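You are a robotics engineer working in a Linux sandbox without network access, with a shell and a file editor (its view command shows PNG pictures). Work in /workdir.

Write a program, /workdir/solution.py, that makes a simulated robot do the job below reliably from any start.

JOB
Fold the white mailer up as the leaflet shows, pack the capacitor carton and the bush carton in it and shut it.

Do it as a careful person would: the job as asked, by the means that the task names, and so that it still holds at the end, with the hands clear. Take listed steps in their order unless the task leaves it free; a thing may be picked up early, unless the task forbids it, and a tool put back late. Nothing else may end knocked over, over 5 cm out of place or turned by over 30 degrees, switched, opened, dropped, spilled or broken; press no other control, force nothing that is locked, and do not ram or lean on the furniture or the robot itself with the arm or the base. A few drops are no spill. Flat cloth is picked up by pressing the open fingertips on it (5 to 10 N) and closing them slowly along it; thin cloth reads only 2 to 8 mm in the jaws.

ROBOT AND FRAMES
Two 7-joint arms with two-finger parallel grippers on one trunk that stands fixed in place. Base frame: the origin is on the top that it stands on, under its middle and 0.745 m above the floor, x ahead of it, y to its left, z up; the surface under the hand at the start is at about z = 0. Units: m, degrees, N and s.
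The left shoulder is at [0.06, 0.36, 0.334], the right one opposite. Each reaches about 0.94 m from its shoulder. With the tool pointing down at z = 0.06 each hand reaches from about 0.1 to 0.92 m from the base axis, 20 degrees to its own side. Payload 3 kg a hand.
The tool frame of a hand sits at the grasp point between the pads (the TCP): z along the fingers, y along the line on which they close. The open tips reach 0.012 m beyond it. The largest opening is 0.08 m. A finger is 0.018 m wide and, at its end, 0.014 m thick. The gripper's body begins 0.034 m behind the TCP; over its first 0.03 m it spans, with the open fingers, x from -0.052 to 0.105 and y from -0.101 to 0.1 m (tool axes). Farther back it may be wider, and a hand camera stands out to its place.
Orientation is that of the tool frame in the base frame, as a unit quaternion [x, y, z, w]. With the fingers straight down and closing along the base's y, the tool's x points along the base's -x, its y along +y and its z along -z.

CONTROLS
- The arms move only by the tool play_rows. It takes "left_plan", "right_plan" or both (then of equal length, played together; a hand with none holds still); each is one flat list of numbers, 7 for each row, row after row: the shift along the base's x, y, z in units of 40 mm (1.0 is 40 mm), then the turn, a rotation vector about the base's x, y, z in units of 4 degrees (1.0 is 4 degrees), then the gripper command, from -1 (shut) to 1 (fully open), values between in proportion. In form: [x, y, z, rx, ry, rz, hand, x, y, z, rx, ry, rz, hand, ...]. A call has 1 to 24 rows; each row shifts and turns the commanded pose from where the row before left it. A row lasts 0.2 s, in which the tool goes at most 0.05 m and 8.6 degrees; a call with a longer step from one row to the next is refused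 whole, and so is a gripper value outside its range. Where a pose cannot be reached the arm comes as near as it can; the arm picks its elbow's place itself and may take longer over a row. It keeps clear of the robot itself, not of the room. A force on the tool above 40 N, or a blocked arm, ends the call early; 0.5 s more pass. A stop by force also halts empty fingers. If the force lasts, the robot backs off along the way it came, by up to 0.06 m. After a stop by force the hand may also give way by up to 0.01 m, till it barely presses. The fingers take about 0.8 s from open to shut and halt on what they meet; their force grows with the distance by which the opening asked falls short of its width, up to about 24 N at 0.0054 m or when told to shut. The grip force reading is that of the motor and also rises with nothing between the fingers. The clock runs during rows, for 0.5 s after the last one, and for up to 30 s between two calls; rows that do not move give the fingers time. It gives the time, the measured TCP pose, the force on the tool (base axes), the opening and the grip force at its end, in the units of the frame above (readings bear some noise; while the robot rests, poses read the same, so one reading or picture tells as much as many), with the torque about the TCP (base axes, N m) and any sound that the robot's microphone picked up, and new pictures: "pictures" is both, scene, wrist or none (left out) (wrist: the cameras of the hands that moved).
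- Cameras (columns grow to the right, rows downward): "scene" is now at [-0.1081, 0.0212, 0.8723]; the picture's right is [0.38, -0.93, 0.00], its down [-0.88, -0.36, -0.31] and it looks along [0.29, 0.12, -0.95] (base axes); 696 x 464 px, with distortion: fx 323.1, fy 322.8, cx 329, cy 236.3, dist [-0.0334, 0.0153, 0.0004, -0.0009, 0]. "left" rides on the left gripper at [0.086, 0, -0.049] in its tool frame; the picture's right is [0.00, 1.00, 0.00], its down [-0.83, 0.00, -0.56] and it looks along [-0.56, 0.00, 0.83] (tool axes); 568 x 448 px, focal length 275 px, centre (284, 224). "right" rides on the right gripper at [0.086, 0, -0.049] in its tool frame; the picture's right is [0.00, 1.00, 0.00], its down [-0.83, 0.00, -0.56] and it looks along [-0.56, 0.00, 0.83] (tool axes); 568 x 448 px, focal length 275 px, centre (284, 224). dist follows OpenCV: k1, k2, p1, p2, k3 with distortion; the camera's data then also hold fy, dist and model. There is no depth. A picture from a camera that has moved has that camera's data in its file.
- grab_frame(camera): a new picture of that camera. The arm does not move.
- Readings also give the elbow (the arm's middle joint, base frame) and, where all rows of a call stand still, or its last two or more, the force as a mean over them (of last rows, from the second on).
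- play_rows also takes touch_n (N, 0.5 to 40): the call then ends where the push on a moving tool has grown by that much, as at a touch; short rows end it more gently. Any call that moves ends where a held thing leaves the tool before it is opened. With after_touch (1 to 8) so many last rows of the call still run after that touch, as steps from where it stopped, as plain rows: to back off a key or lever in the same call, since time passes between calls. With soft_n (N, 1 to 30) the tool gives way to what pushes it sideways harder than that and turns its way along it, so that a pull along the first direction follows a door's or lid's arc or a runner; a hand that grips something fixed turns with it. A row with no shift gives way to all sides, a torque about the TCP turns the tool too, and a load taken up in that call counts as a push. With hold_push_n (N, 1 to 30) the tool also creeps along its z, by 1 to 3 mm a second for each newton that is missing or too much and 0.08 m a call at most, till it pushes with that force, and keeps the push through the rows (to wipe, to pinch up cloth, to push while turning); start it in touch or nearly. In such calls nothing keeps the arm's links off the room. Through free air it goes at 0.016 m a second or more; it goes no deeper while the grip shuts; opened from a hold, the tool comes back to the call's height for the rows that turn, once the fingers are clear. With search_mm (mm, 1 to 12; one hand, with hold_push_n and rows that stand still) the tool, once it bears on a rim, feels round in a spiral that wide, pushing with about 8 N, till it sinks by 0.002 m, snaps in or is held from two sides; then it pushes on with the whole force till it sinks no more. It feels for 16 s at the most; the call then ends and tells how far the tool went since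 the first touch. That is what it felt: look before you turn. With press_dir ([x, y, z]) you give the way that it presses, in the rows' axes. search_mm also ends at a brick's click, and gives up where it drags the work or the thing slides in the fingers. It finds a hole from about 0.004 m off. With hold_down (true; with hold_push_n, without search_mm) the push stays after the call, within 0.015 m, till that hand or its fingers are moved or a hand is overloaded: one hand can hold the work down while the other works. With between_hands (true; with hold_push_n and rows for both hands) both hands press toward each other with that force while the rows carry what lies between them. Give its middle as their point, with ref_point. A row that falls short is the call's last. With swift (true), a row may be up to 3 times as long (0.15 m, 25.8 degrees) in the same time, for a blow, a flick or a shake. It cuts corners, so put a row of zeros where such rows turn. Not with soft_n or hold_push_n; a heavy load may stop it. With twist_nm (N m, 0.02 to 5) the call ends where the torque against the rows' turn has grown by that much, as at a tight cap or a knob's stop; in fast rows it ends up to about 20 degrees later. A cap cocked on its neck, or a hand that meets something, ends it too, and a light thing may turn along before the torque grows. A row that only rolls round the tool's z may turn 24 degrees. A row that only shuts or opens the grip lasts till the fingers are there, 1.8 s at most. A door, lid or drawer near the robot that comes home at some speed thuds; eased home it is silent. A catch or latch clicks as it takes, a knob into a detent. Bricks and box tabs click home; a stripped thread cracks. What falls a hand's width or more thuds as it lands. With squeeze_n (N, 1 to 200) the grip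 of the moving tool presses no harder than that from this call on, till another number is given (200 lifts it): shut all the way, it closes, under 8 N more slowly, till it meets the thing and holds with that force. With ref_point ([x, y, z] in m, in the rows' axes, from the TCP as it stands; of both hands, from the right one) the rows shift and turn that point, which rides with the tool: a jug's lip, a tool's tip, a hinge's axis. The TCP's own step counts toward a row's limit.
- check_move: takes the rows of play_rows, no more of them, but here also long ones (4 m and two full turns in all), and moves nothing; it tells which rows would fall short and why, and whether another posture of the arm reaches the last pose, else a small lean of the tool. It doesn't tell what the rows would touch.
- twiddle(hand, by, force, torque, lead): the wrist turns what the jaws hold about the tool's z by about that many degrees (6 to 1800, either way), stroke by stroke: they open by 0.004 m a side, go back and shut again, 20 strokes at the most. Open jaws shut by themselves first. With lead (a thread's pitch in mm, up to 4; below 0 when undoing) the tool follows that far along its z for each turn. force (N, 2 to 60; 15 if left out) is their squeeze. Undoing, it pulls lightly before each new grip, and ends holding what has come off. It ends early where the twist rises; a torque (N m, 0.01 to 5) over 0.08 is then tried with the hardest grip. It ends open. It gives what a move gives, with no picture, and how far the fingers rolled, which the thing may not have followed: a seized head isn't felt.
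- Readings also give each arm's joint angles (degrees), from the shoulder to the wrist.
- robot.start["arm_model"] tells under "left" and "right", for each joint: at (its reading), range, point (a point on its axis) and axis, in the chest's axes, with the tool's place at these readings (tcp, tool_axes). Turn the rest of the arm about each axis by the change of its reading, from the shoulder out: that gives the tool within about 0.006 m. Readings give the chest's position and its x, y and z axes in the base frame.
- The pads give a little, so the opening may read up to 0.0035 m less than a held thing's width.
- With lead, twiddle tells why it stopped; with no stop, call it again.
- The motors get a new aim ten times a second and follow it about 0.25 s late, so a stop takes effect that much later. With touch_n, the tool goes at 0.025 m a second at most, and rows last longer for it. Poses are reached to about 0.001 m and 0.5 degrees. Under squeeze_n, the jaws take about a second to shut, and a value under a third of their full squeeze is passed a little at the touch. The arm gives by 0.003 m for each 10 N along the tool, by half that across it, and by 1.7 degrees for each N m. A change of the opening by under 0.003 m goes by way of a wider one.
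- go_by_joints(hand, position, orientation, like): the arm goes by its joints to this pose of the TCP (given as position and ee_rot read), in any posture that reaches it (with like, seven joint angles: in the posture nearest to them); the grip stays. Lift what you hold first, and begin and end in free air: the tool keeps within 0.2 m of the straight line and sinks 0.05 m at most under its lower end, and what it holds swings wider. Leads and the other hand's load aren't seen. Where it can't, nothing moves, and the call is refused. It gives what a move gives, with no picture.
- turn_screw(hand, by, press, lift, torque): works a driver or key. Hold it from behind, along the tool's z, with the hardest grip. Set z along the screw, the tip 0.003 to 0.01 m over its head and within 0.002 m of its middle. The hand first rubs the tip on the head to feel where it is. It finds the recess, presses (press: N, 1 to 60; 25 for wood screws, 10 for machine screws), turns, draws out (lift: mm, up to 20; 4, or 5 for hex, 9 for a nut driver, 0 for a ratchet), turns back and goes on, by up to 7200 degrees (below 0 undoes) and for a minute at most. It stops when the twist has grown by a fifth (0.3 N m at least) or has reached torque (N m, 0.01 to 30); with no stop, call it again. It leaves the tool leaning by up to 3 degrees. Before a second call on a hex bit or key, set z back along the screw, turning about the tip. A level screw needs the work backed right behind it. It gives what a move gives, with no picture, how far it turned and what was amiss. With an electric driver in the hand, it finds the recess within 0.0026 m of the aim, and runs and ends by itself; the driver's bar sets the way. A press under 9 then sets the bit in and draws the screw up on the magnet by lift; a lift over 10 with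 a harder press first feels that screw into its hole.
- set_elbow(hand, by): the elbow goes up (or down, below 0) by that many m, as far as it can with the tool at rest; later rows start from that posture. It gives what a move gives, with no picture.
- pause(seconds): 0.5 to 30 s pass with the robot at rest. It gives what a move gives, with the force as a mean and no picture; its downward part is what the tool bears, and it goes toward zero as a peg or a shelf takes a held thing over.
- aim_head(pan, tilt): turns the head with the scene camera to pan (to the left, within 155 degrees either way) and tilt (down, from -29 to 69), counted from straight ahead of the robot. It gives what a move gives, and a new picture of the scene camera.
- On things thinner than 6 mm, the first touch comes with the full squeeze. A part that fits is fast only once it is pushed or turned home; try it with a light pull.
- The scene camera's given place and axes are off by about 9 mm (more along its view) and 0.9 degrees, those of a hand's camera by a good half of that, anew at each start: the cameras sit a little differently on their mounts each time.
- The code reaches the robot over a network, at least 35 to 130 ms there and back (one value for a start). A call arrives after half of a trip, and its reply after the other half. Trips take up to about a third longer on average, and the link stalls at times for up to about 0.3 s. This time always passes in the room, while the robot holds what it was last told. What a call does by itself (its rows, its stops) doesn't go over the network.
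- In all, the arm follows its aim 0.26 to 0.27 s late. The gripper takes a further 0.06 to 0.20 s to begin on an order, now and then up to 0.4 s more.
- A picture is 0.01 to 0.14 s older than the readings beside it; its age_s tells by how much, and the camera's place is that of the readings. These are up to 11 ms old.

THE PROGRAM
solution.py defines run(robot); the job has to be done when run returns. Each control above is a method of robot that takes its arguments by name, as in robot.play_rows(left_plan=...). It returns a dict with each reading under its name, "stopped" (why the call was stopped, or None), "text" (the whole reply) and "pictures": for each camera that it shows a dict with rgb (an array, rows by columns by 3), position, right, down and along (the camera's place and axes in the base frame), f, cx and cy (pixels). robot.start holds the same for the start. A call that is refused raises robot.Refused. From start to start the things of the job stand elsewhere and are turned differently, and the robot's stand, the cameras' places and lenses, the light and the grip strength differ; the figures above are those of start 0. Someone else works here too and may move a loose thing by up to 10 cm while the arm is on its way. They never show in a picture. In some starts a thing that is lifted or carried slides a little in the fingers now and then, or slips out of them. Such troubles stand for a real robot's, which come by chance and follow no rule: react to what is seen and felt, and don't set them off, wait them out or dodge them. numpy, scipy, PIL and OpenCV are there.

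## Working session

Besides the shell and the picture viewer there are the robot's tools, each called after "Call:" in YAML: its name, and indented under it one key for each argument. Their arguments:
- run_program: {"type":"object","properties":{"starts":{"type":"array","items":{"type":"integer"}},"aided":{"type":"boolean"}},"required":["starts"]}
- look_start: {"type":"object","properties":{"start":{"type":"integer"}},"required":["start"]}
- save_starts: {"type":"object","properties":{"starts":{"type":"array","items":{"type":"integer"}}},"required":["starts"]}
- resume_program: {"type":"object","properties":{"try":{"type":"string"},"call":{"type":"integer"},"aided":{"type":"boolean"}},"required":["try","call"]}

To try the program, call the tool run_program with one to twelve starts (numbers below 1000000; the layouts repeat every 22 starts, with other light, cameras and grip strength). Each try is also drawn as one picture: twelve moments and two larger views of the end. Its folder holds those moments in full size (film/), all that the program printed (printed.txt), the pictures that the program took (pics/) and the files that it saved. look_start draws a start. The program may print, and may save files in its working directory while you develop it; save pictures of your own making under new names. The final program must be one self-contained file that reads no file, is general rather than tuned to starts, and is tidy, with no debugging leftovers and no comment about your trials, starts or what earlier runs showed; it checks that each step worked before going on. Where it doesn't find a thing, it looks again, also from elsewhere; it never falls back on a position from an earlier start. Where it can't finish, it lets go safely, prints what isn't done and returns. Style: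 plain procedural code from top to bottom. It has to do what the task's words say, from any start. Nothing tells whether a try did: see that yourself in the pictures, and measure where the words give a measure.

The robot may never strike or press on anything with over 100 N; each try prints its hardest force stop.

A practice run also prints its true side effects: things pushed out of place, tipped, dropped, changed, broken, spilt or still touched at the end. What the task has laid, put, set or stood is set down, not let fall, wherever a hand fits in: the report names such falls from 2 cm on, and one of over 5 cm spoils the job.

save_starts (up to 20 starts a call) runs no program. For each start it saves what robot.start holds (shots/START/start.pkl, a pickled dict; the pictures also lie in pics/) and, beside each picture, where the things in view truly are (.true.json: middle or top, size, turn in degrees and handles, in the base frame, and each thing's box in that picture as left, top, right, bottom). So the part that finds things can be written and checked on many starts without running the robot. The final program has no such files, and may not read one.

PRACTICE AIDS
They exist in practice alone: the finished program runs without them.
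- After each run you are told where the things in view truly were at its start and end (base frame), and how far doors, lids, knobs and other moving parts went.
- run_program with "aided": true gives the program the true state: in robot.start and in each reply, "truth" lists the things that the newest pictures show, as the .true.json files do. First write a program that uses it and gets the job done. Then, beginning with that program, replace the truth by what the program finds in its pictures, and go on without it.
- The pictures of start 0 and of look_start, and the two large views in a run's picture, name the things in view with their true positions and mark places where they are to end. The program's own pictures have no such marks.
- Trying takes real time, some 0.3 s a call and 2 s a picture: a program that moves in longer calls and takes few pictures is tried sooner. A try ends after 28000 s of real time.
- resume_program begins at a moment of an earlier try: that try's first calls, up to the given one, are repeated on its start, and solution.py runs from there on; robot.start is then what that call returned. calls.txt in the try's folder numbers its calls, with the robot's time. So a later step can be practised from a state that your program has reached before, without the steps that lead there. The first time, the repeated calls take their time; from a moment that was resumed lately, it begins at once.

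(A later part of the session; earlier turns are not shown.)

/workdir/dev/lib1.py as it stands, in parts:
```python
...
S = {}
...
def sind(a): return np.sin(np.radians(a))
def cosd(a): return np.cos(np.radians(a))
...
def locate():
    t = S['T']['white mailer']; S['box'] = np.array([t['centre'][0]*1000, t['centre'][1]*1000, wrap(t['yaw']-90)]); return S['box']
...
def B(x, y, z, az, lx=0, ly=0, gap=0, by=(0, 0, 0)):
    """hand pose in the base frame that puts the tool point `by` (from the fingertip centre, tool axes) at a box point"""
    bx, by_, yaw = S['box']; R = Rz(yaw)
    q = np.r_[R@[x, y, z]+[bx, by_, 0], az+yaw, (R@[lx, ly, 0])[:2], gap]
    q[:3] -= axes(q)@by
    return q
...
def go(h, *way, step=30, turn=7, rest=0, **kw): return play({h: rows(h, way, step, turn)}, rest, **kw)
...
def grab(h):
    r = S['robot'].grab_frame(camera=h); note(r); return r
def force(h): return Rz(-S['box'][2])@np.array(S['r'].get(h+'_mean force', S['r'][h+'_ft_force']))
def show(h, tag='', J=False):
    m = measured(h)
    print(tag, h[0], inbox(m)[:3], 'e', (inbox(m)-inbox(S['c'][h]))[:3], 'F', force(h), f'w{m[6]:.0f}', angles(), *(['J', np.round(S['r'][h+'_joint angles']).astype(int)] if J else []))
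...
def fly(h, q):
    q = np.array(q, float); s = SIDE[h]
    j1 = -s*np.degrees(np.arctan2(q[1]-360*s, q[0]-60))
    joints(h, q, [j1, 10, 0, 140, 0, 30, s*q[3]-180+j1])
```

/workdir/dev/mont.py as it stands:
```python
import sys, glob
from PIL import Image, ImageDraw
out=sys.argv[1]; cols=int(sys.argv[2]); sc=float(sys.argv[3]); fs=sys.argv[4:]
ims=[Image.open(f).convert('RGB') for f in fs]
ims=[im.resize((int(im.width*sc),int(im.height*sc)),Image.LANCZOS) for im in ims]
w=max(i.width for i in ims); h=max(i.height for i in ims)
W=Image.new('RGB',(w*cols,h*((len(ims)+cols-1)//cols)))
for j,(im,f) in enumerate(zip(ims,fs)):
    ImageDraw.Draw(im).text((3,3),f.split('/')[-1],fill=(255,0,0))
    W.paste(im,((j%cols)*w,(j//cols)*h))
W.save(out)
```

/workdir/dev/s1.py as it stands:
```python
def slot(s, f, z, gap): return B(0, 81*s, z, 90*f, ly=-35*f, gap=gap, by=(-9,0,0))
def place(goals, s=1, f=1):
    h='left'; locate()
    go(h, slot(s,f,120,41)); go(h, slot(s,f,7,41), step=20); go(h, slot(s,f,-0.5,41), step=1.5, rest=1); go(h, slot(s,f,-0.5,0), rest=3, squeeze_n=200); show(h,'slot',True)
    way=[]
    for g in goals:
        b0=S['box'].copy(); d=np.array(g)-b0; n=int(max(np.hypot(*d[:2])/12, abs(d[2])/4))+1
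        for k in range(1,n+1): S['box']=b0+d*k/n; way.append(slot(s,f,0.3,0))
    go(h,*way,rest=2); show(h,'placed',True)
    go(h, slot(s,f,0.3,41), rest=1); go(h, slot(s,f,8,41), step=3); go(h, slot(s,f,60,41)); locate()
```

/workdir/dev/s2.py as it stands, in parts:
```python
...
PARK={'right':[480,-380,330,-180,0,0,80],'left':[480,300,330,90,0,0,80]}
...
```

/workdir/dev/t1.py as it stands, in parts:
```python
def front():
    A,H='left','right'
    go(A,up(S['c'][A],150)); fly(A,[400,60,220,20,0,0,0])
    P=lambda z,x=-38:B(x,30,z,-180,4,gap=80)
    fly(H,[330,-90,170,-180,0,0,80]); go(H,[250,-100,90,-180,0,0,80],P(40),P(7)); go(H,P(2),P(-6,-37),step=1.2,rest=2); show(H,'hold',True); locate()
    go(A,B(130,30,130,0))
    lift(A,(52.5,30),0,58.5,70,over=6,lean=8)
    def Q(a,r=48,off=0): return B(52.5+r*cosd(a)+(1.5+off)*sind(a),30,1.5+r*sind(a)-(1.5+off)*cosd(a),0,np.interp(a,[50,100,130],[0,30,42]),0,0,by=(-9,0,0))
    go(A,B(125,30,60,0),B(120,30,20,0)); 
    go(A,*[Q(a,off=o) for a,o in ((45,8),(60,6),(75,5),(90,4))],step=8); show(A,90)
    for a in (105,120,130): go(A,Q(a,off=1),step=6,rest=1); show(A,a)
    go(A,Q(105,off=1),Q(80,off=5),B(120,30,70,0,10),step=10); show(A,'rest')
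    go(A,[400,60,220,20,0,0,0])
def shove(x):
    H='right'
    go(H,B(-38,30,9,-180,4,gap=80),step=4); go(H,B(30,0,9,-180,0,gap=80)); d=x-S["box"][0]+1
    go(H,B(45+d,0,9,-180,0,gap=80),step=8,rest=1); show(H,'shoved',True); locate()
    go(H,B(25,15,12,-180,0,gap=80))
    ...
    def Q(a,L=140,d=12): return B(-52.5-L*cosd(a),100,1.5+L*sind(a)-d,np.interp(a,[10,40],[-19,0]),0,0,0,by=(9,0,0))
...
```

View /tmp/lay.png

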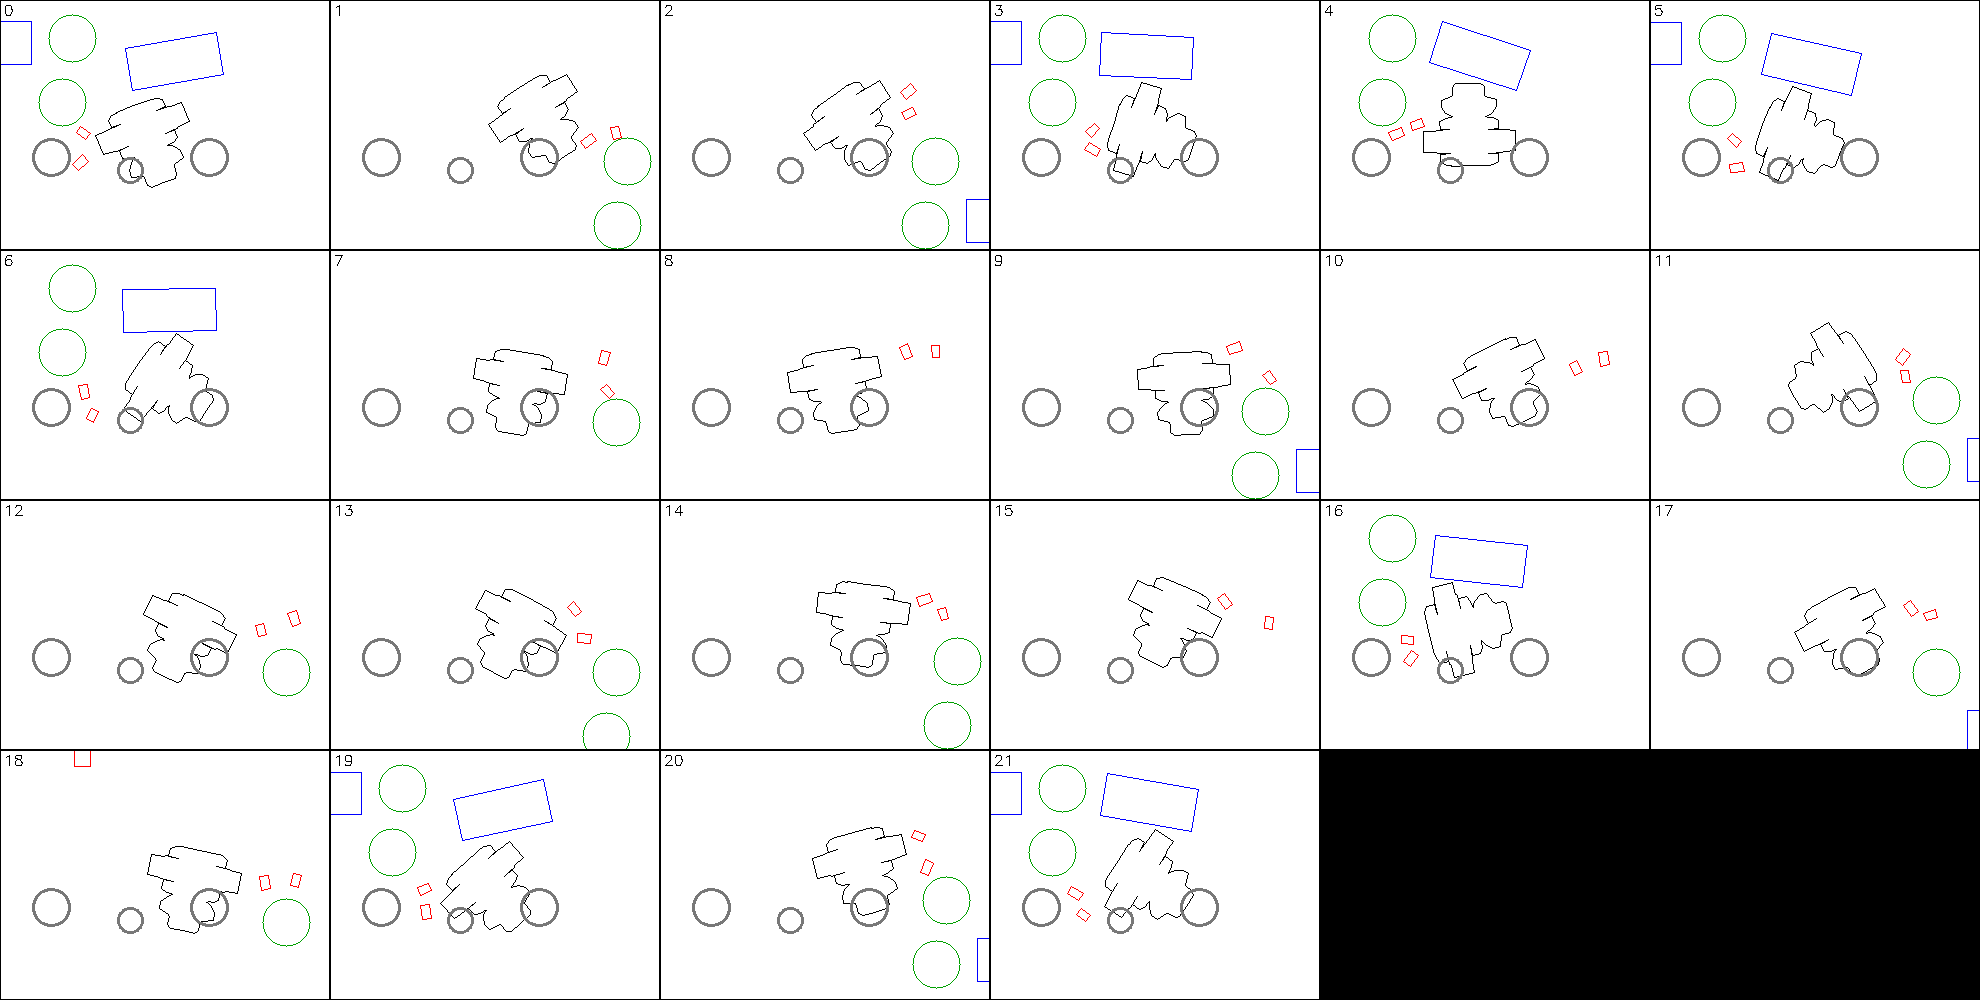

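```bash
cd /workdir
python3 - <<'E'
s=open('dev/t1.py').read()
s=s[:s.index('def shove')]
s=s.replace("B(x,30,z,-180,4,gap=80)","B(x,-25,z,-180,4,gap=80)").replace("B(130,30,130,0)","B(130,-25,130,0)").replace("(52.5,30)","(52.5,-25)").replace("sind(a),30,1.5","sind(a),-25,1.5").replace("B(125,30,60,0),B(120,30,20,0)","B(125,-25,60,0),B(120,-25,20,0)").replace("B(120,30,70,0,10)","B(120,-25,70,0,10)")
s+='''def shove(goal):
    H='right'
    go(H,B(-38,-25,6,-180,4,gap=80),step=4); go(H,B(30,0,6,-180,0,gap=80)); P=lambda:B(42.5,0,5,-180,0,gap=80); go(H,P(),step=3)
    way=[]; b0=S['box'].copy(); d=np.array(goal)-b0
    for k in range(1,21): S['box']=b0+d*k/20; way.append(P())
    go(H,*way,rest=1); show(H,'shoved',True); locate()
def back1():
    h,H='left','right'
    P=lambda z:B(12,-81,z,-160,-4*cosd(20),-4*sind(20),80,by=(0,47,0))
    go(H,B(12,-60,9,-180,0,gap=80),P(9)); go(H,P(-6),step=1.2,rest=2); show(H,'hold',True); locate()
    L=140
    def P(a,r,z=0,lean=4,az=71,out=0,gap=80): return B(-52.5-r*cosd(a),110,z+r*sind(a),az,-lean*sind(az),lean*cosd(az)+out,gap,by=(0,-gap/2,0))
    S['P']=P
    fly(h,[300,100,160,71,0,0,80]); go(h,P(0,L+5,60),P(0,L+5,7)); go(h,P(0,L+5,1.2),step=1.2,rest=1); show(h,'down',True)
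    for r in (2,0,-1,-2,-3,-4):
        go(h,P(0,L+r,1),step=1.2,rest=2); show(h,r)
        if force(h)[0]<-4: break
    for a0,a1 in ((0,8),(8,16),(16,30)):
        go(h,*[P(a,L+r,1,min(4+2*a,20)) for a in np.linspace(a0,a1,7)[1:]],rest=1); show(h,a1,True)
    f=lambda a,v:np.interp(a,[30,50,75,100],v)
    for a0,a1 in ((30,50),(50,75),(75,90),(90,100)):
        go(h,*[P(a,f(a,[L+r,L-14,L-18,L-18]),1,f(a,[20,15,5,-15]),f(a,[71,80,90,90]),f(a,[0,0,5,12])) for a in np.linspace(a0,a1,7)[1:]],rest=1); show(h,a1,True)
'''
open('dev/t1.py','w').write(s)
E
cat dev/lib1.py dev/s1.py dev/s2.py dev/t1.py > solution.py; cat >> solution.py <<'E'
def main():
    fly('right',PARK['right']); fly('left',[350,50,220,100,0,0,41])
    place([(195,-65,12)]); front(); shove((300,-25,0)); back1()
E
```

```text
(no output)
```

Call:
run_program:
  starts: [0]
  aided: true

```text
start 0: the program ran to its end; ended at 96 s after 48 calls; force stops 0; side effects: spares mailer is still touched; spares mailer left side is still touched; spares mailer left inner is still touched; picture: runs/052_start0/film.png
truly, at the start (base frame, m): white mailer middle [0.19, -0.055, 0.002], turned 111.0 degrees; capacitor carton middle [0.035, 0.228, 0.009], turned -47.0 degrees; white mailer inside top [0.187, -0.057, 0.003], turned 111.0 degrees; bush carton middle [0.17, 0.215, 0.009], turned -129.0 degrees; mailer leaflet middle [0.495, -0.199, 0.133], turned -80.0 degrees; yellow t-shirt middle [0.311, 0.308, 0.032], its own corners (two of the hem, then the upper outer ends) [[0.29, 0.365, 0.001], [0.337, 0.315, 0.001], [0.301, 0.202, 0.004], [0.275, 0.28, 0.001]], the middle of its top edge [0.278, 0.293, 0.059], 18% lying open; switch base leaflet middle [0.579, 0.662, 0.468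], turned -90.0 degrees; green shorts middle [0.601, 0.264, 0.031], its own corners (two of the hem, then the upper outer ends) [[0.638, 0.233, 0.001], [0.675, 0.33, 0.002], [0.484, 0.33, 0.002], [0.559, 0.211, 0.002]], the middle of its top edge [0.5, 0.178, 0.001], 22% lying open; white mailer left front ear middle [0.304, -0.127, 0.002], turned to -0.0 degrees (shut 90.0, open 0.0); white mailer front wall middle [0.267, -0.026, 0.002], turned to 0.0 degrees (shut 90.0, open 0.0); white mailer right front ear middle [0.227, 0.075, 0.002], turned to -0.0 degrees (shut 90.0, open 0.0); white mailer left outer wall middle [0.233, -0.165, 0.002], turned to -0.0 degrees (shut 90.0, open 0.0); white mailer left wall top middle [0.245, -0.196, 0.002], turned to 0.0 degrees (shut 90.0, open 0.0); white mailer left inner wall middle [0.256, -0.226, 0.002], turned to 0.0 degrees (shut 90.0, open 0.0)
truly, at the end (base frame, m): white mailer middle [0.299, -0.045, 0.002], turned 90.0 degrees; capacitor carton middle [0.035, 0.228, 0.009], turned -47.0 degrees; white mailer inside top [0.295, -0.045, 0.003], turned 90.0 degrees; bush carton middle [0.17, 0.215, 0.009], turned -129.0 degrees; white mailer left outer wall middle [0.299, -0.163, 0.002], turned to 0.0 degrees (shut 90.0, open 0.0); white mailer left wall top middle [0.299, -0.196, 0.002], turned to -0.4 degrees (shut 90.0, open 0.0); white mailer left front ear middle [0.368, -0.153, 0.024], turned to 0.0 degrees (shut 90.0, open 0.0); white mailer left inner wall middle [0.299, -0.228, 0.002], turned to 0.4 degrees (shut 90.0, open 0.0); white mailer left back ear middle [0.218, -0.153, 0.002], turned to 0.1 degrees (shut 90.0, open 0.0); white mailer right front ear middle [0.368, 0.063, 0.024], turned to 0.0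 degrees (shut 90.0, open 0.0); white mailer right outer wall middle [0.3, 0.073, 0.002], turned to 0.0 degrees (shut 90.0, open 0.0); white mailer right wall top middle [0.3, 0.106, 0.002], turned to -0.0 degrees (shut 90.0, open 0.0); white mailer front wall middle [0.369, -0.045, 0.025], turned to 54.7 degrees (shut 90.0, open 0.0); white mailer right inner wall middle [0.3, 0.138, 0.002], turned to -0.0 degrees (shut 90.0, open 0.0); white mailer right back ear middle [0.219, 0.063, 0.002], turned to 0.0 degrees (shut 90.0, open 0.0); white mailer back wall middle [0.217, -0.045, 0.002], turned to -0.0 degrees (shut 90.0, open 0.0)
truly, parts that move: white mailer left front ear turns from 90 (shut) to 0 (open) degrees: -0 at the start, -0 to -0 on the way, 0 at the end; white mailer front wall turns from 90 (shut) to 0 (open) degrees: 0 at the start, 0 to 128.8 on the way, 54.7 at the end; white mailer right front ear turns from 90 (shut) to 0 (open) degrees: -0 at the start, -0 to -0 on the way, 0 at the end; white mailer left outer wall turns from 90 (shut) to 0 (open) degrees: -0 at the start, -0 to 0.1 on the way, 0 at the end; white mailer left wall top turns from 90 (shut) to 0 (open) degrees: 0 at the start, -0.4 to 0 on the way, -0.4 at the end; white mailer left inner wall turns from 90 (shut) to 0 (open) degrees: 0 at the start, 0 to 0.4 on the way, 0.4 at the end; white mailer right outer wall turns from 90 (shut) to 0 (open) degrees: -0 at the start, -0 to 0.1 on the way, 0 at the end; white mailer right wall top turns from 90 (shut) to 0 (open) degrees: 0 at the start, 0 to 0 on the way, -0 at the end
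 16  18 170  26  -4  34]
push l [120.2 -25.1   1.3] e [ 6.2 -0.1  0.6] F [14.1 -1.8  0.7] w0 |+ |- @[197. -65.   2.] 12 tilt 0 J [ 33  33  22 131 -33  25 -85]
70 l [ 85.1 -24.6  53.9] e [5.7 0.3 5.2] F [ 8.9  7.4 14.5] w0 F=66 |+ |- @[197. -65.   2.] 12 tilt 0
rest l [ 86.2 -24.4  67.5] e [-0.4  0.6 -0.9] F [-0.1  0.6  0.4] w0 F=31 |+ |- @[197. -65.   2.] 12 tilt 0
90 l [ 66.  -24.5  44.5] e [-0.2  0.5 -1.3] F [ 3.6  1.  -0.2] w0 F=85 |+ |- @[197. -65.   2.] 12 tilt 0
105 l [ 49.8 -24.9  43.9] e [-0.4  0.1  0.1] F [ 3.2  0.3 -0.4] w0 F=104 |+ |- @[197. -65.   2.] 12 tilt 0
120 l [ 37.1 -24.8  40.3] e [-0.7  0.2  1.5] F [ 3.1  2.3 -0.6] w0 F=119 |+ |- @[197. -65.   2.] 12 tilt 0
130 l [ 29.4 -25.4  35. ] e [-0.9 -0.4  1.1] F [1.2 0.5 2.8] w0 F=129 |+ |- @[197. -65.   2.] 12 tilt 0
rest l [119.2 -25.1  69. ] e [-0.8 -0.1 -1. ] F [-0.  -0.7 -0.3] w0 F=65 |+ |- @[197. -64.   2.] 12 tilt 0
shoved r [42.2 -0.5  5.3] e [-0.3 -0.5  0.3] F [0.2 0.2 0.1] w80 F=55 |+ |- @[298. -46.   2.] 0 tilt 0 J [ 63  24  -9 146  20  11  34]
hold r [  28.6 -125.6    3.1] e [ 0.6 -0.5  9.1] F [-4.6 -3.7 27.6] w80 F=55 |+ |- @[298. -46.   2.] 0 tilt 0 J [ 36  19   2 166  12  -9   7]
down l [-159.4   97.     4.4] e [0.4 0.  0.4] F [-0.4  0.5 -0.7] w80 F=55 |+ |- @[298. -45.   2.] 0 tilt 0 J [ 64  19  -2 158 -82   2  35]
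2 l [-157.4   97.5    4.2] e [-0.7  0.5  0.4] F [-2.5  0.9 -0.1] w80 F=55 |+ |- @[298. -45.   2.] 0 tilt 0
0 l [-156.3   97.7    3.6] e [-1.5  0.7 -0.2] F [-5.1  2.5  1.2] w80 F=55 |+ |- @[299. -45.   2.] 0 tilt 0
8 l [-156.    98.3   33.3] e [-0.4  0.6 -0.8] F [ 0.3 -0.4  0.1] w80 F=55 |+ |- @[299. -45.   2.] 0 tilt 0 J [  71   10    0  160 -101   16   61]
16 l [-150.8   97.2   52.8] e [ 0.7 -0.5 -0.4] F [-0.2  0.  -0.1] w80 F=55 |+ |- @[299. -45.   2.] 0 tilt 0 J [ 70   5  -1 163 -94  15  52]
30 l [-138.2   97.4   84.3] e [-0.  -0.3 -0.3] F [-0.2  0.2 -0.7] w80 F=55 |+ |- @[299. -45.   2.] 0 tilt 0 J [ 69  -3  -2 167 -80  15  36]
50 l [-95.8 103.2 107.9] e [-0.3 -0.   0. ] F [ 0.1 -0.7  0.1] w80 F=55 |+ |- @[299. -45.   2.] 0 tilt 0 J [ 68  -8  -8 169 -53  16  11]
75 l [-44.1 108.8 122. ] e [ 0.1 -1.3 -0.3] F [-0.2  1.   0.4] w80 F=55 |+ |- @[299. -45.   2.] 0 tilt 0 J [ 76 -10 -24 168 -20  15 -19]
90 l [-12.8 109.  117.9] e [ 0.  -0.6 -0.3] F [0.6 0.1 0.6] w80 F=55 |+ |- @[299. -45.   2.] 0 tilt 0 J [ 95  -7 -46 163  18  21 -57]
100 l [  6.8 109.2 109.6] e [-0.5  0.3 -1.3] F [ 0.6 -0.3  0.1] w80 F=55 |+ |- @[299. -45.   2.] 0 tilt 0 J [ 99   0 -52 155  38  32 -77]
```

```bash
cd /workdir; cat runs/052_start0/calls.txt | awk '{printf "%s:%s:%s ", $1,$2,substr($4,1,2)}' | cut -c330-; cat dev/lib1.py dev/s1.py dev/s2.py dev/t1.py > solution.py; cat >> solution.py <<'E'
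def main():
    h,H='left','right'; L=140
    def P(a,r,z=0,lean=4,az=71,out=0,gap=80): return B(-52.5-r*cosd(a),110,z+r*sind(a),az,-lean*sind(az),lean*cosd(az)+out,gap,by=(0,-gap/2,0))
    show(h,'start')
    for r in (0,-1,-2,-3,-4):
        go(h,P(0,L+r,0.5),step=1.2,rest=2); show(h,r)
        if force(h)[0]<-6.5: break
    for a0,a1 in ((0,2),(2,5),(5,10),(10,16),(16,30)):
        go(h,*[P(a,L+r-a/8,0.5,np.interp(a,[5,20],[4,20])) for a in np.linspace(a0,a1,5)[1:]],rest=1); show(h,a1)
    f=lambda a,v:np.interp(a,[30,50,75,100],v)
    for a0,a1 in ((30,50),(50,75),(75,90),(90,100)):
        go(h,*[P(a,f(a,[L+r-4,L-14,L-18,L-18]),1,f(a,[20,15,5,-15]),f(a,[71,80,90,90]),f(a,[0,0,5,12])) for a in np.linspace(a0,a1,7)[1:]],rest=1); show(h,a1)
E
```

```text
:59.3:pl 33:60.8:pl 34:65.6:pl 35:67.3:pl 36:70.9:pl 37:75.0:go 38:77.4:pl 39:79.2:pl 40:80.8:pl 41:82.1:pl 42:84.1:pl 43:86.0:pl 44:88.0:pl 45:90.0:pl 46:91.9:pl 47:93.9:pl 48:95.8:pl 
```

Call:
resume_program:
  try: "052_start0"
  call: 39
  aided: true

```text
start 0: the program ran to its end; ended at 100 s after 13 calls; force stops 0; side effects: spares mailer is still touched; spares mailer left side is still touched; spares mailer left inner is still touched; picture: runs/053_start0/film.png
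truly, at the start (base frame, m): white mailer middle [0.19, -0.055, 0.002], turned 111.0 degrees; capacitor carton middle [0.035, 0.228, 0.009], turned -47.0 degrees; white mailer inside top [0.187, -0.057, 0.003], turned 111.0 degrees; bush carton middle [0.17, 0.215, 0.009], turned -129.0 degrees; mailer leaflet middle [0.495, -0.199, 0.133], turned -80.0 degrees; yellow t-shirt middle [0.311, 0.308, 0.032], its own corners (two of the hem, then the upper outer ends) [[0.29, 0.365, 0.001], [0.337, 0.315, 0.001], [0.301, 0.202, 0.004], [0.275, 0.28, 0.001]], the middle of its top edge [0.278, 0.293, 0.059], 18% lying open; switch base leaflet middle [0.579, 0.662, 0.468], turned -90.0 degrees; green shorts middle [0.601, 0.264, 0.031], its own corners (two of the hem, then the upper outer ends) [[0.638, 0.233, 0.001], [0.675, 0.33, 0.002], [0.484, 0.33, 0.002], [0.559, 0.211, 0.002]], the middle of its top edge [0.5, 0.178, 0.001], 22% lying open; white mailer left front ear middle [0.304, -0.127, 0.002], turned to -0.0 degrees (shut 90.0, open 0.0); white mailer front wall middle [0.267, -0.026, 0.002], turned to 0.0 degrees (shut 90.0, open 0.0); white mailer right front ear middle [0.227, 0.075, 0.002], turned to -0.0 degrees (shut 90.0, open 0.0); white mailer left outer wall middle [0.233, -0.165, 0.002], turned to -0.0 degrees (shut 90.0, open 0.0); white mailer left wall top middle [0.245, -0.196, 0.002], turned to 0.0 degrees (shut 90.0, open 0.0); white mailer left inner wall middle [0.256, -0.226, 0.002], turned to 0.0 degrees (shut 90.0, open 0.0)
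truly, at the end (base frame, m): white mailer middle [0.3, -0.045, 0.002], turned 90.0 degrees; capacitor carton middle [0.035, 0.228, 0.009], turned -47.0 degrees; white mailer inside top [0.296, -0.045, 0.003], turned 90.0 degrees; bush carton middle [0.17, 0.215, 0.009], turned -129.0 degrees; white mailer left outer wall middle [0.299, -0.163, 0.002], turned to 0.0 degrees (shut 90.0, open 0.0); white mailer left wall top middle [0.299, -0.196, 0.002], turned to -0.4 degrees (shut 90.0, open 0.0); white mailer left front ear middle [0.368, -0.153, 0.024], turned to 0.0 degrees (shut 90.0, open 0.0); white mailer left inner wall middle [0.299, -0.228, 0.002], turned to 0.5 degrees (shut 90.0, open 0.0); white mailer left back ear middle [0.219, -0.152, 0.002], turned to 0.1 degrees (shut 90.0, open 0.0); white mailer right front ear middle [0.369, 0.062, 0.024], turned to 0.0 degrees (shut 90.0, open 0.0); white mailer right outer wall middle [0.301, 0.073, 0.002], turned to 0.0 degrees (shut 90.0, open 0.0); white mailer right wall top middle [0.301, 0.106, 0.002], turned to -0.0 degrees (shut 90.0, open 0.0); white mailer front wall middle [0.369, -0.045, 0.025], turned to 54.7 degrees (shut 90.0, open 0.0); white mailer right inner wall middle [0.301, 0.138, 0.002], turned to -0.0 degrees (shut 90.0, open 0.0); white mailer right back ear middle [0.22, 0.063, 0.002], turned to 0.0 degrees (shut 90.0, open 0.0); white mailer back wall middle [0.218, -0.045, 0.002], turned to -0.0 degrees (shut 90.0, open 0.0)
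truly, parts that move: white mailer left front ear turns from 90 (shut) to 0 (open) degrees: -0 at the start, -0 to -0 on the way, 0 at the end; white mailer front wall turns from 90 (shut) to 0 (open) degrees: 0 at the start, 0 to 128.8 on the way, 54.7 at the end; white mailer right front ear turns from 90 (shut) to 0 (open) degrees: -0 at the start, -0 to -0 on the way, 0 at the end; white mailer left outer wall turns from 90 (shut) to 0 (open) degrees: -0 at the start, -0 to 0.2 on the way, 0 at the end; white mailer left wall top turns from 90 (shut) to 0 (open) degrees: 0 at the start, -0.4 to 0 on the way, -0.4 at the end; white mailer left inner wall turns from 90 (shut) to 0 (open) degrees: 0 at the start, 0 to 0.5 on the way, 0.5 at the end; white mailer right outer wall turns from 90 (shut) to 0 (open) degrees: -0 at the start, -0 to 0.1 on the way, 0 at the end; white mailer right wall top turns from 90 (shut) to 0 (open) degrees: 0 at the start, 0 to 0 on the way, -0 at the end
start l [-159.3   95.8    4. ] e [0. 0. 0.] F [-0.  -0.1  0. ] w80 F=55 |+ |- @[298. -45.   2.] 0 tilt 0
0 l [-156.9   97.6    3.3] e [-2.1  0.6  0. ] F [-4.   0.8  4.1] w80 F=55 |+ |- @[298. -45.   2.] 0 tilt 0
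-1 l [-156.8   97.6    3.3] e [-3.1  0.6  0. ] F [-5.8  1.2  2.9] w80 F=55 |+ |- @[298. -45.   2.] 0 tilt 0
-2 l [-156.6   97.8    3. ] e [-3.9  0.8 -0.3] F [-8.  -0.2  7.6] w80 F=55 |+ |- @[298. -45.   2.] 0 tilt 0
2 l [-155.    98.8    6. ] e [-2.5  1.8 -2.1] F [-4.1  2.5 -0.7] w80 F=55 |+ |- @[299. -45.   2.] 0 tilt 0
5 l [-151.6   96.6   14.5] e [-0.  -0.4 -0.7] F [ 0.   0.1 -0.4] w80 F=55 |+ |- @[300. -45.   2.] 0 tilt 0
10 l [-150.8   96.4   29.7] e [-0.9 -0.7 -1.1] F [ 0.5  0.3 -0.1] w80 F=55 |+ |- @[300. -45.   2.] 0 tilt 0
16 l [-147.    96.7   48.5] e [-0.1 -0.7 -0.4] F [-1.  -0.8  0.7] w80 F=55 |+ |- @[300. -45.   2.] 0 tilt 0
30 l [-133.2   97.9   81.2] e [ 0.1  0.1 -0.1] F [ 0.3 -0.5  0.2] w80 F=55 |+ |- @[300. -45.   2.] 0 tilt 0
50 l [-97.  103.8 106.4] e [-1.6  0.6 -1.4] F [ 0.6 -0.2 -0.9] w80 F=55 |+ |- @[300. -45.   2.] 0 tilt 0
75 l [-44.5 110.9 121.1] e [-0.3  0.8 -1.2] F [-0.3 -1.  -0.6] w80 F=55 |+ |- @[300. -45.   2.] 0 tilt 0
90 l [-12.7 109.4 117.9] e [ 0.1 -0.2 -0.3] F [-0.7 -0.4 -0.3] w80 F=55 |+ |- @[300. -45.   2.] 0 tilt 0
100 l [  7.7 108.  110.5] e [ 0.4 -1.  -0.4] F [ 0.3 -0.1 -0.5] w80 F=55 |+ |- @[300. -45.   2.] 0 tilt 0
```

```bash
cd /workdir; cat dev/lib1.py dev/s1.py dev/s2.py dev/t1.py > solution.py; cat >> solution.py <<'E'
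def main():
    h,H='left','right'; L=140
    def P(a,r,z=0,lean=4,az=71,out=0,gap=80): return B(-52.5-r*cosd(a),110,z+r*sind(a),az,-lean*sind(az),lean*cosd(az)+out,gap,by=(0,-gap/2,0))
    go(h,P(0,L-0.5,0.8,2),step=1.2,rest=2); show(h,'in'); grab(h)
    for z in (2,3,4,5,6,8,10,13):
        go(h,P(0,L-0.5-z*z/280,z,2),rest=2); show(h,z); print({k:(S['T'][k]['now'],S['T'][k]['centre'][2]) for k in ('back wall','lid','right lid wing','tuck flap') if k in S['seen']})
    grab(h)
    go(h,P(0,L,100)); go(h,B(-150,60,60,0,20)); grab(h)
E
```

```text
(no output)
```

Call:
resume_program:
  try: "052_start0"
  call: 39
  aided: true

```text
start 0: the program ran to its end; ended at 96 s after 15 calls; force stops 0; side effects: spares mailer is still touched; spares mailer left side is still touched; spares mailer left inner is still touched; picture: runs/054_start0/film.png
truly, at the start (base frame, m): white mailer middle [0.19, -0.055, 0.002], turned 111.0 degrees; capacitor carton middle [0.035, 0.228, 0.009], turned -47.0 degrees; white mailer inside top [0.187, -0.057, 0.003], turned 111.0 degrees; bush carton middle [0.17, 0.215, 0.009], turned -129.0 degrees; mailer leaflet middle [0.495, -0.199, 0.133], turned -80.0 degrees; yellow t-shirt middle [0.311, 0.308, 0.032], its own corners (two of the hem, then the upper outer ends) [[0.29, 0.365, 0.001], [0.337, 0.315, 0.001], [0.301, 0.202, 0.004], [0.275, 0.28, 0.001]], the middle of its top edge [0.278, 0.293, 0.059], 18% lying open; switch base leaflet middle [0.579, 0.662, 0.468], turned -90.0 degrees; green shorts middle [0.601, 0.264, 0.031], its own corners (two of the hem, then the upper outer ends) [[0.638, 0.233, 0.001], [0.675, 0.33, 0.002], [0.484, 0.33, 0.002], [0.559, 0.211, 0.002]], the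 middle of its top edge [0.5, 0.178, 0.001], 22% lying open; white mailer left front ear middle [0.304, -0.127, 0.002], turned to -0.0 degrees (shut 90.0, open 0.0); white mailer front wall middle [0.267, -0.026, 0.002], turned to 0.0 degrees (shut 90.0, open 0.0); white mailer right front ear middle [0.227, 0.075, 0.002], turned to -0.0 degrees (shut 90.0, open 0.0); white mailer left outer wall middle [0.233, -0.165, 0.002], turned to -0.0 degrees (shut 90.0, open 0.0); white mailer left wall top middle [0.245, -0.196, 0.002], turned to 0.0 degrees (shut 90.0, open 0.0); white mailer left inner wall middle [0.256, -0.226, 0.002], turned to 0.0 degrees (shut 90.0, open 0.0)
truly, at the end (base frame, m): white mailer middle [0.299, -0.045, 0.002], turned 90.0 degrees; capacitor carton middle [0.035, 0.228, 0.009], turned -47.0 degrees; bush carton middle [0.17, 0.215, 0.009], turned -129.0 degrees; white mailer left outer wall middle [0.299, -0.163, 0.002], turned to 0.0 degrees (shut 90.0, open 0.0); white mailer left wall top middle [0.299, -0.196, 0.002], turned to -0.4 degrees (shut 90.0, open 0.0); white mailer left front ear middle [0.368, -0.153, 0.024], turned to 0.0 degrees (shut 90.0, open 0.0); white mailer left inner wall middle [0.299, -0.228, 0.002], turned to 0.5 degrees (shut 90.0, open 0.0); white mailer right lid wing middle [0.137, 0.054, 0.002], turned to 1.0 degrees (shut 90.0, open 0.0); white mailer lid middle [0.137, -0.045, 0.002], turned to 0.2 degrees (shut 90.0, open 0.0); white mailer right back ear middle [0.219, 0.063, 0.002], turned to 0.0 degrees (shut 90.0, open 0.0); white mailer left back ear middle [0.218, -0.153, 0.002], turned to 0.1 degrees (shut 90.0, open 0.0); white mailer back wall middle [0.217, -0.045, 0.002], turned to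 -0.0 degrees (shut 90.0, open 0.0); white mailer tuck flap middle [0.06, -0.044, 0.002], turned to 0.0 degrees (shut 90.0, open 0.0); white mailer front wall middle [0.369, -0.045, 0.025], turned to 54.7 degrees (shut 90.0, open 0.0); white mailer left lid wing middle [0.136, -0.143, 0.002], turned to 0.0 degrees (shut 90.0, open 0.0); mailer leaflet middle [0.503, -0.198, 0.133], turned -82.0 degrees
truly, parts that move: white mailer left front ear turns from 90 (shut) to 0 (open) degrees: -0 at the start, -0 to -0 on the way, 0 at the end; white mailer front wall turns from 90 (shut) to 0 (open) degrees: 0 at the start, 0 to 54.7 on the way, 54.7 at the end; white mailer right front ear turns from 90 (shut) to 0 (open) degrees: -0 at the start, -0 to -0 on the way, -0 at the end; white mailer left outer wall turns from 90 (shut) to 0 (open) degrees: -0 at the start, -0 to 0.2 on the way, 0 at the end; white mailer left wall top turns from 90 (shut) to 0 (open) degrees: 0 at the start, -0.4 to 0 on the way, -0.4 at the end; white mailer left inner wall turns from 90 (shut) to 0 (open) degrees: 0 at the start, 0 to 0.5 on the way, 0.5 at the end; white mailer right lid wing turns from 90 (shut) to 0 (open) degrees: 0 at the start, 0 to 1 on the way, 1 at the end; white mailer right back ear turns from 90 (shut) to 0 (open) degrees: 0 at the start, 0 to 0 on the way, 0 at the end
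in l [-156.3   97.8    2. ] e [-2.1  0.8 -0.2] F [-3.7  1.1  1.2] w80 F=55 |+ |- @[299. -45.   2.] 0 tilt 0
2 l [-155.8   97.9    2.8] e [-1.7  0.9 -0.6] F [-3.4  1.4 -0.1] w80 F=55 |+ |- @[299. -45.   2.] 0 tilt 0
{'back wall': (0.1, 0.002), 'lid': (-0.0, 0.002), 'right lid wing': (-0.0, 0.002), 'tuck flap': (0.0, 0.002)}
3 l [-155.8   98.1    3.3] e [-1.7  1.1 -1.1] F [-3.7  1.8  0.1] w80 F=55 |+ |- @[299. -45.   2.] 0 tilt 0
{'back wall': (0.3, 0.002), 'lid': (-0.0, 0.002), 'right lid wing': (0.0, 0.003), 'tuck flap': (0.0, 0.003)}
4 l [-155.8   98.     3.8] e [-1.6  1.  -1.6] F [-4.8  3.8 -0.1] w80 F=55 |+ |- @[299. -45.   2.] 0 tilt 0
{'back wall': (0.4, 0.002), 'lid': (0.0, 0.003), 'right lid wing': (0.1, 0.003), 'tuck flap': (0.0, 0.003)}
5 l [-155.6   98.     4.1] e [-1.4  1.  -2.3] F [-4.2  3.8 -0.5] w80 F=55 |+ |- @[299. -45.   2.] 0 tilt 0
{'back wall': (0.5, 0.002), 'lid': (0.0, 0.003), 'right lid wing': (0.2, 0.003), 'tuck flap': (0.0, 0.004)}
6 l [-155.4   98.2    5.5] e [-1.3  1.2 -1.9] F [-4.3  3.4 -0.1] w80 F=55 B=1 |+ |- @[299. -45.   2.] 0 tilt 0
{'back wall': (0.9, 0.002), 'lid': (0.2, 0.004), 'right lid wing': (0.3, 0.004), 'tuck flap': (0.0, 0.005)}
8 l [-155.1   98.2    7.7] e [-1.2  1.2 -1.7] F [-3.4  1.1 -0.5] w80 F=55 B=1 |+ |- @[299. -45.   2.] 0 tilt 0
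{'back wall': (1.4, 0.003), 'lid': (0.6, 0.005), 'right lid wing': (0.6, 0.006), 'tuck flap': (0.0, 0.008)}
10 l [-154.8   98.5   10.2] e [-1.   1.5 -1.2] F [-3.6  1.1 -0.3] w80 F=55 B=2 lid=1 |+ w=1 |- @[299. -45.   2.] 0 tilt 0
{'back wall': (2.0, 0.003), 'lid': (1.1, 0.007), 'right lid wing': (1.0, 0.008), 'tuck flap': (0.0, 0.011)}
13 l [-154.4   97.4   13.3] e [-0.8  0.4 -1.1] F [-0.3 -0.2 -0.1] w80 F=55 |+ w=1 |- @[299. -45.   2.] 0 tilt 0
{'back wall': (-0.0, 0.002), 'lid': (0.2, 0.002), 'right lid wing': (1.0, 0.002), 'tuck flap': (0.0, 0.002)}
```

```bash
cd /workdir; python3 dev/mont.py /tmp/m.png 3 1 runs/054_start0/pics/*.png; ls runs/054_start0/pics
```

```text
057_left.json
057_left.png
068_left.json
068_left.png
072_left.json
072_left.png
```

View /tmp/m.png

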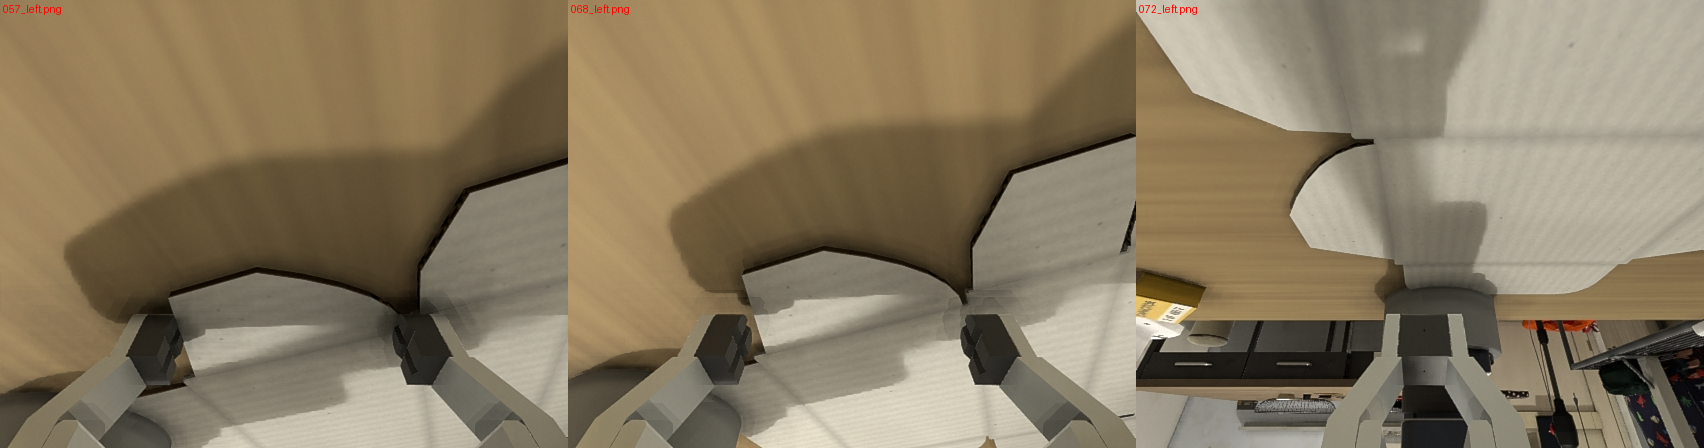

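```bash
cd /workdir; python3 - <<'E'
s=open('dev/t1.py').read()
s=s.replace("-25","10")
s=s.replace("    go(A,Q(105,off=1),Q(80","    S['robot'].pause(seconds=25); go(A,Q(105,off=1),Q(80")
s=s.replace("step=4); go(H,B(30,0,6,-180,0,gap=80)); P=lambda:B(42.5,0,5,-180,0,gap=80); go(H,P(),step=3)","step=4); show(H,'unloaded'); go(H,B(30,0,6,-180,0,gap=80)); show(H,'near'); P=lambda:B(42.5,0,5,-180,0,gap=80); go(H,P(),step=2); show(H,'at')")
s=s[:s.index("    fly(h,[300,100,160,71")].replace("az=71","az=60")
s+='''    fly(h,[300,100,160,60,0,0,80]); go(h,P(0,L+6,60),P(0,L+6,7)); go(h,P(0,L+6,1.2),step=1.2,rest=1); show(h,'down',True)
def back2():
    h,H='left','right'; L=140
    def P(a,r,z=0,lean=2,az=60,out=0,gap=80): return B(-52.5-r*cosd(a),110,z+r*sind(a),az,-lean*sind(az),lean*cosd(az)+out,gap,by=(0,-gap/2,0))
    for r in (3,1.5,0.5,-0.5,-1.5,-2.5):
        go(h,P(0,L+r,0.8),step=1.2,rest=2); show(h,r)
        if force(h)[0]<-4.3: break
    for a0,a1 in ((0,4),(4,8),(8,16),(16,30)):
        go(h,*[P(a,L+r-a/8,0.8,np.interp(a,[5,30],[2,15])) for a in np.linspace(a0,a1,7)[1:]],rest=1); show(h,a1)
    f=lambda a,v:np.interp(a,[30,50,75,100],v)
    for a0,a1 in ((30,50),(50,75),(75,90),(90,100)):
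        go(h,*[P(a,f(a,[L+r-4,L-14,L-18,L-18]),1,f(a,[15,15,5,-15]),f(a,[60,80,90,90]),f(a,[0,0,5,12])) for a in np.linspace(a0,a1,7)[1:]],rest=1); show(h,a1,True)
'''
open('dev/t1.py','w').write(s)
E
cat dev/lib1.py dev/s1.py dev/s2.py dev/t1.py > solution.py; cat >> solution.py <<'E'
def main():
    fly('right',PARK['right']); fly('left',[350,50,220,100,0,0,41])
    place([(198,-110,0)]); front(); shove((297,-110,0)); back1(); back2()
E
```

```text
(no output)
```

Call:
run_program:
  starts: [0]
  aided: true

```text
start 0: the program ran to its end; ended at 106 s after 39 calls; force stops 0; side effects: spares mailer is still touched; spares mailer left side is still touched; spares mailer left inner is still touched; picture: runs/055_start0/film.png
truly, at the start (base frame, m): white mailer middle [0.19, -0.055, 0.002], turned 111.0 degrees; capacitor carton middle [0.035, 0.228, 0.009], turned -47.0 degrees; white mailer inside top [0.187, -0.057, 0.003], turned 111.0 degrees; bush carton middle [0.17, 0.215, 0.009], turned -129.0 degrees; mailer leaflet middle [0.495, -0.199, 0.133], turned -80.0 degrees; yellow t-shirt middle [0.311, 0.308, 0.032], its own corners (two of the hem, then the upper outer ends) [[0.29, 0.365, 0.001], [0.337, 0.315, 0.001], [0.301, 0.202, 0.004], [0.275, 0.28, 0.001]], the middle of its top edge [0.278, 0.293, 0.059], 18% lying open; switch base leaflet middle [0.579, 0.662, 0.468], turned -90.0 degrees; green shorts middle [0.601, 0.264, 0.031], its own corners (two of the hem, then the upper outer ends) [[0.638, 0.233, 0.001], [0.675, 0.33, 0.002], [0.484, 0.33, 0.002], [0.559, 0.211, 0.002]], the middle of its top edge [0.5, 0.178, 0.001], 22% lying open; white mailer left front ear middle [0.304, -0.127, 0.002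], turned to -0.0 degrees (shut 90.0, open 0.0); white mailer front wall middle [0.267, -0.026, 0.002], turned to 0.0 degrees (shut 90.0, open 0.0); white mailer right front ear middle [0.227, 0.075, 0.002], turned to -0.0 degrees (shut 90.0, open 0.0); white mailer left outer wall middle [0.233, -0.165, 0.002], turned to -0.0 degrees (shut 90.0, open 0.0); white mailer left wall top middle [0.245, -0.196, 0.002], turned to 0.0 degrees (shut 90.0, open 0.0); white mailer left inner wall middle [0.256, -0.226, 0.002], turned to 0.0 degrees (shut 90.0, open 0.0)
truly, at the end (base frame, m): white mailer middle [0.242, -0.116, 0.002], turned 93.0 degrees; capacitor carton middle [0.035, 0.228, 0.009], turned -47.0 degrees; white mailer inside top [0.238, -0.116, 0.003], turned 93.0 degrees; white mailer left outer wall middle [0.249, -0.234, 0.002], turned to 0.0 degrees (shut 90.0, open 0.0); white mailer left wall top middle [0.251, -0.266, 0.001], turned to -0.4 degrees (shut 90.0, open 0.0); white mailer left front ear middle [0.329, -0.219, 0.004], turned to 0.0 degrees (shut 90.0, open 0.0); white mailer left inner wall middle [0.253, -0.299, 0.002], turned to 0.4 degrees (shut 90.0, open 0.0); white mailer right lid wing middle [0.074, -0.027, 0.002], turned to 0.1 degrees (shut 90.0, open 0.0); white mailer left back ear middle [0.168, -0.228, 0.002], turned to 0.1 degrees (shut 90.0, open 0.0); white mailer front wall middle [0.324, -0.111, 0.004], turned to 4.5 degrees (shut 90.0, open 0.0); white mailer lid middle [0.08, -0.125, 0.002], turned to 0.2 degrees (shut 90.0, open 0.0); white mailer back wall middle [0.16, -0.121, 0.002], turned to -0.0 degrees (shut 90.0, open 0.0); white mailer tuck flap middle [0.004, -0.13, 0.002], turned to -0.0 degrees (shut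 90.0, open 0.0); white mailer left lid wing middle [0.086, -0.224, 0.002], turned to 0.1 degrees (shut 90.0, open 0.0); mailer leaflet middle [0.497, -0.199, 0.133], turned -81.0 degrees; white mailer right front ear middle [0.317, -0.004, 0.004], turned to 0.2 degrees (shut 90.0, open 0.0)
truly, parts that move: white mailer left front ear turns from 90 (shut) to 0 (open) degrees: -0 at the start, -0 to -0 on the way, 0 at the end; white mailer front wall turns from 90 (shut) to 0 (open) degrees: 0 at the start, 0 to 5.1 on the way, 4.5 at the end; white mailer right front ear turns from 90 (shut) to 0 (open) degrees: -0 at the start, -0 to 0.3 on the way, 0.2 at the end; white mailer left outer wall turns from 90 (shut) to 0 (open) degrees: -0 at the start, -0 to -0 on the way, 0 at the end; white mailer left wall top turns from 90 (shut) to 0 (open) degrees: 0 at the start, -0.4 to 0 on the way, -0.4 at the end; white mailer left inner wall turns from 90 (shut) to 0 (open) degrees: 0 at the start, 0 to 0.4 on the way, 0.4 at the end; white mailer right outer wall turns from 90 (shut) to 0 (open) degrees: -0 at the start, -0 to 0.3 on the way, -0 at the end; white mailer right wall top turns from 90 (shut) to 0 (open) degrees: 0 at the start, 0 to 0 on the way, 0 at the end
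slot l [-0.1 87.5  6.3] e [-0.1 -0.9  1.6] F [-0.1  0.5  5.4] w31 |+ |- @[190. -56.   2.] 21 tilt 0 J [ 59  27  12 137  -5  52   7]
placed l [-0.8 88.   5.8] e [-0.8 -0.4  0.4] F [-0.5  1.2  3.6] w31 |+ |- @[ 198. -110.    2.] 0 tilt 0 J [ 62  32  11 126 -18  58  -2]
hold r [-37.5   9.8   3. ] e [-0.5 -0.2  9. ] F [-8.  -4.9 31.3] w80 |+ |- @[ 199. -111.    2.] 0 tilt 0 J [ 51  17  24 170  37  -6  37]
push l [120.   11.1   1.7] e [6.  1.1 1. ] F [13.1 -1.3 -0.6] w0 F=1 |+ |- @[ 199. -110.    2.] 0 tilt 0 J [ 22  41  36 123 -48  34 -85]
70 l [79.5  9.4 48. ] e [ 0.2 -0.6 -0.7] F [-0.9  0.5  0.4] w0 F=5 |+ |- @[ 199. -110.    2.] 0 tilt 0
rest l [87.3 10.6 68.6] e [0.8 0.6 0.1] F [-0.4 -0.6  0.3] w0 F=5 |+ |- @[ 199. -110.    2.] 0 tilt 0
90 l [66.7 10.4 45.7] e [ 0.5  0.4 -0.2] F [-0.4  0.4  0.5] w0 F=5 |+ |- @[ 199. -110.    2.] 0 tilt 0
105 l [49.6  8.7 44.9] e [-0.6 -1.3  1.1] F [ 0.8 -0.9 -0.4] w0 F=5 |+ |- @[ 199. -110.    2.] 0 tilt 0
120 l [37.8  9.2 39.3] e [ 0.1 -0.8  0.5] F [ 0.4 -0.1  0.6] w0 F=5 |+ |- @[ 199. -110.    2.] 0 tilt 0
130 l [30.2  9.5 34.5] e [-0.1 -0.5  0.6] F [ 1.  -0.4  0.4] w0 F=5 |+ |- @[ 199. -110.    2.] 0 tilt 0
rest l [120.3   8.8  69.2] e [ 0.3 -1.2 -0.8] F [ 0.6  0.1 -0.1] w0 F=5 |+ |- @[ 200. -110.    2.] 0 tilt 0
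unloaded r [-38.5   8.1   5.4] e [-0.5 -1.9 -0.6] F [0.5 0.1 0.2] w80 F=5 |+ |- @[ 199. -111.    2.] 0 tilt 0
near r [30.2  1.   5.9] e [ 0.2  1.  -0.1] F [0.6 0.6 0.7] w80 F=5 |+ |- @[ 199. -111.    2.] 0 tilt 0
at r [42.9  0.5  6.6] e [0.4 0.5 1.6] F [ 0.3  0.2 -0.1] w80 F=5 |+ |- @[ 199. -111.    2.] 0 tilt 0
shoved r [42.8 -0.9  5.2] e [ 0.3 -0.9  0.2] F [-0.6 -0.5  0.9] w80 F=3 |+ |- @[ 244. -115.    2.] 4 tilt 0 J [ 52  20  -4 156  25   4  22]
hold r [  27.7 -127.1    3.2] e [-0.3 -1.9  9.2] F [-1.9 -1.4 33.4] w80 F=4 |+ |- @[ 242. -116.    2.] 3 tilt 0 J [ -8  27  46 173  51 -26 -38]
   !! ["left hand out of reach, approached as far as the arm can: row 9 (row 9: the arm would meet the robot's body; short by 0.01 m and 0.0 degrees)"]
ABORT at [104.3 -16.4  75.7  62.7  -3.3   1.4  71.8] l [-132.3  106.7   75.7] e [31.6 16.6 65.9] F [-0.2 -0.1 -0.4] w72 F=4 |+ |- @[ 242. -116.    2.] 3 tilt 0 J [ 58   5  22 160 -20  14 -18]
```

```bash
cd /workdir; python3 - <<'E'
s=open('dev/t1.py').read()
a,b=s.split('def back1')
for k in ('B(x,10','B(130,10','(52.5,10','sind(a),10','B(125,10','B(120,10','B(-38,10'): a=a.replace(k,k[:-2]+'28')
open('dev/t1.py','w').write(a+'def back1'+b)
E
cat dev/lib1.py dev/s1.py dev/s2.py dev/t1.py > solution.py; cat >> solution.py <<'E'
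def main():
    fly('right',PARK['right']); fly('left',[350,50,220,100,0,0,41])
    place([(192,-112,0)]); front(); shove((297,-112,0)); back1(); back2()
E
```

```text
(no output)
```

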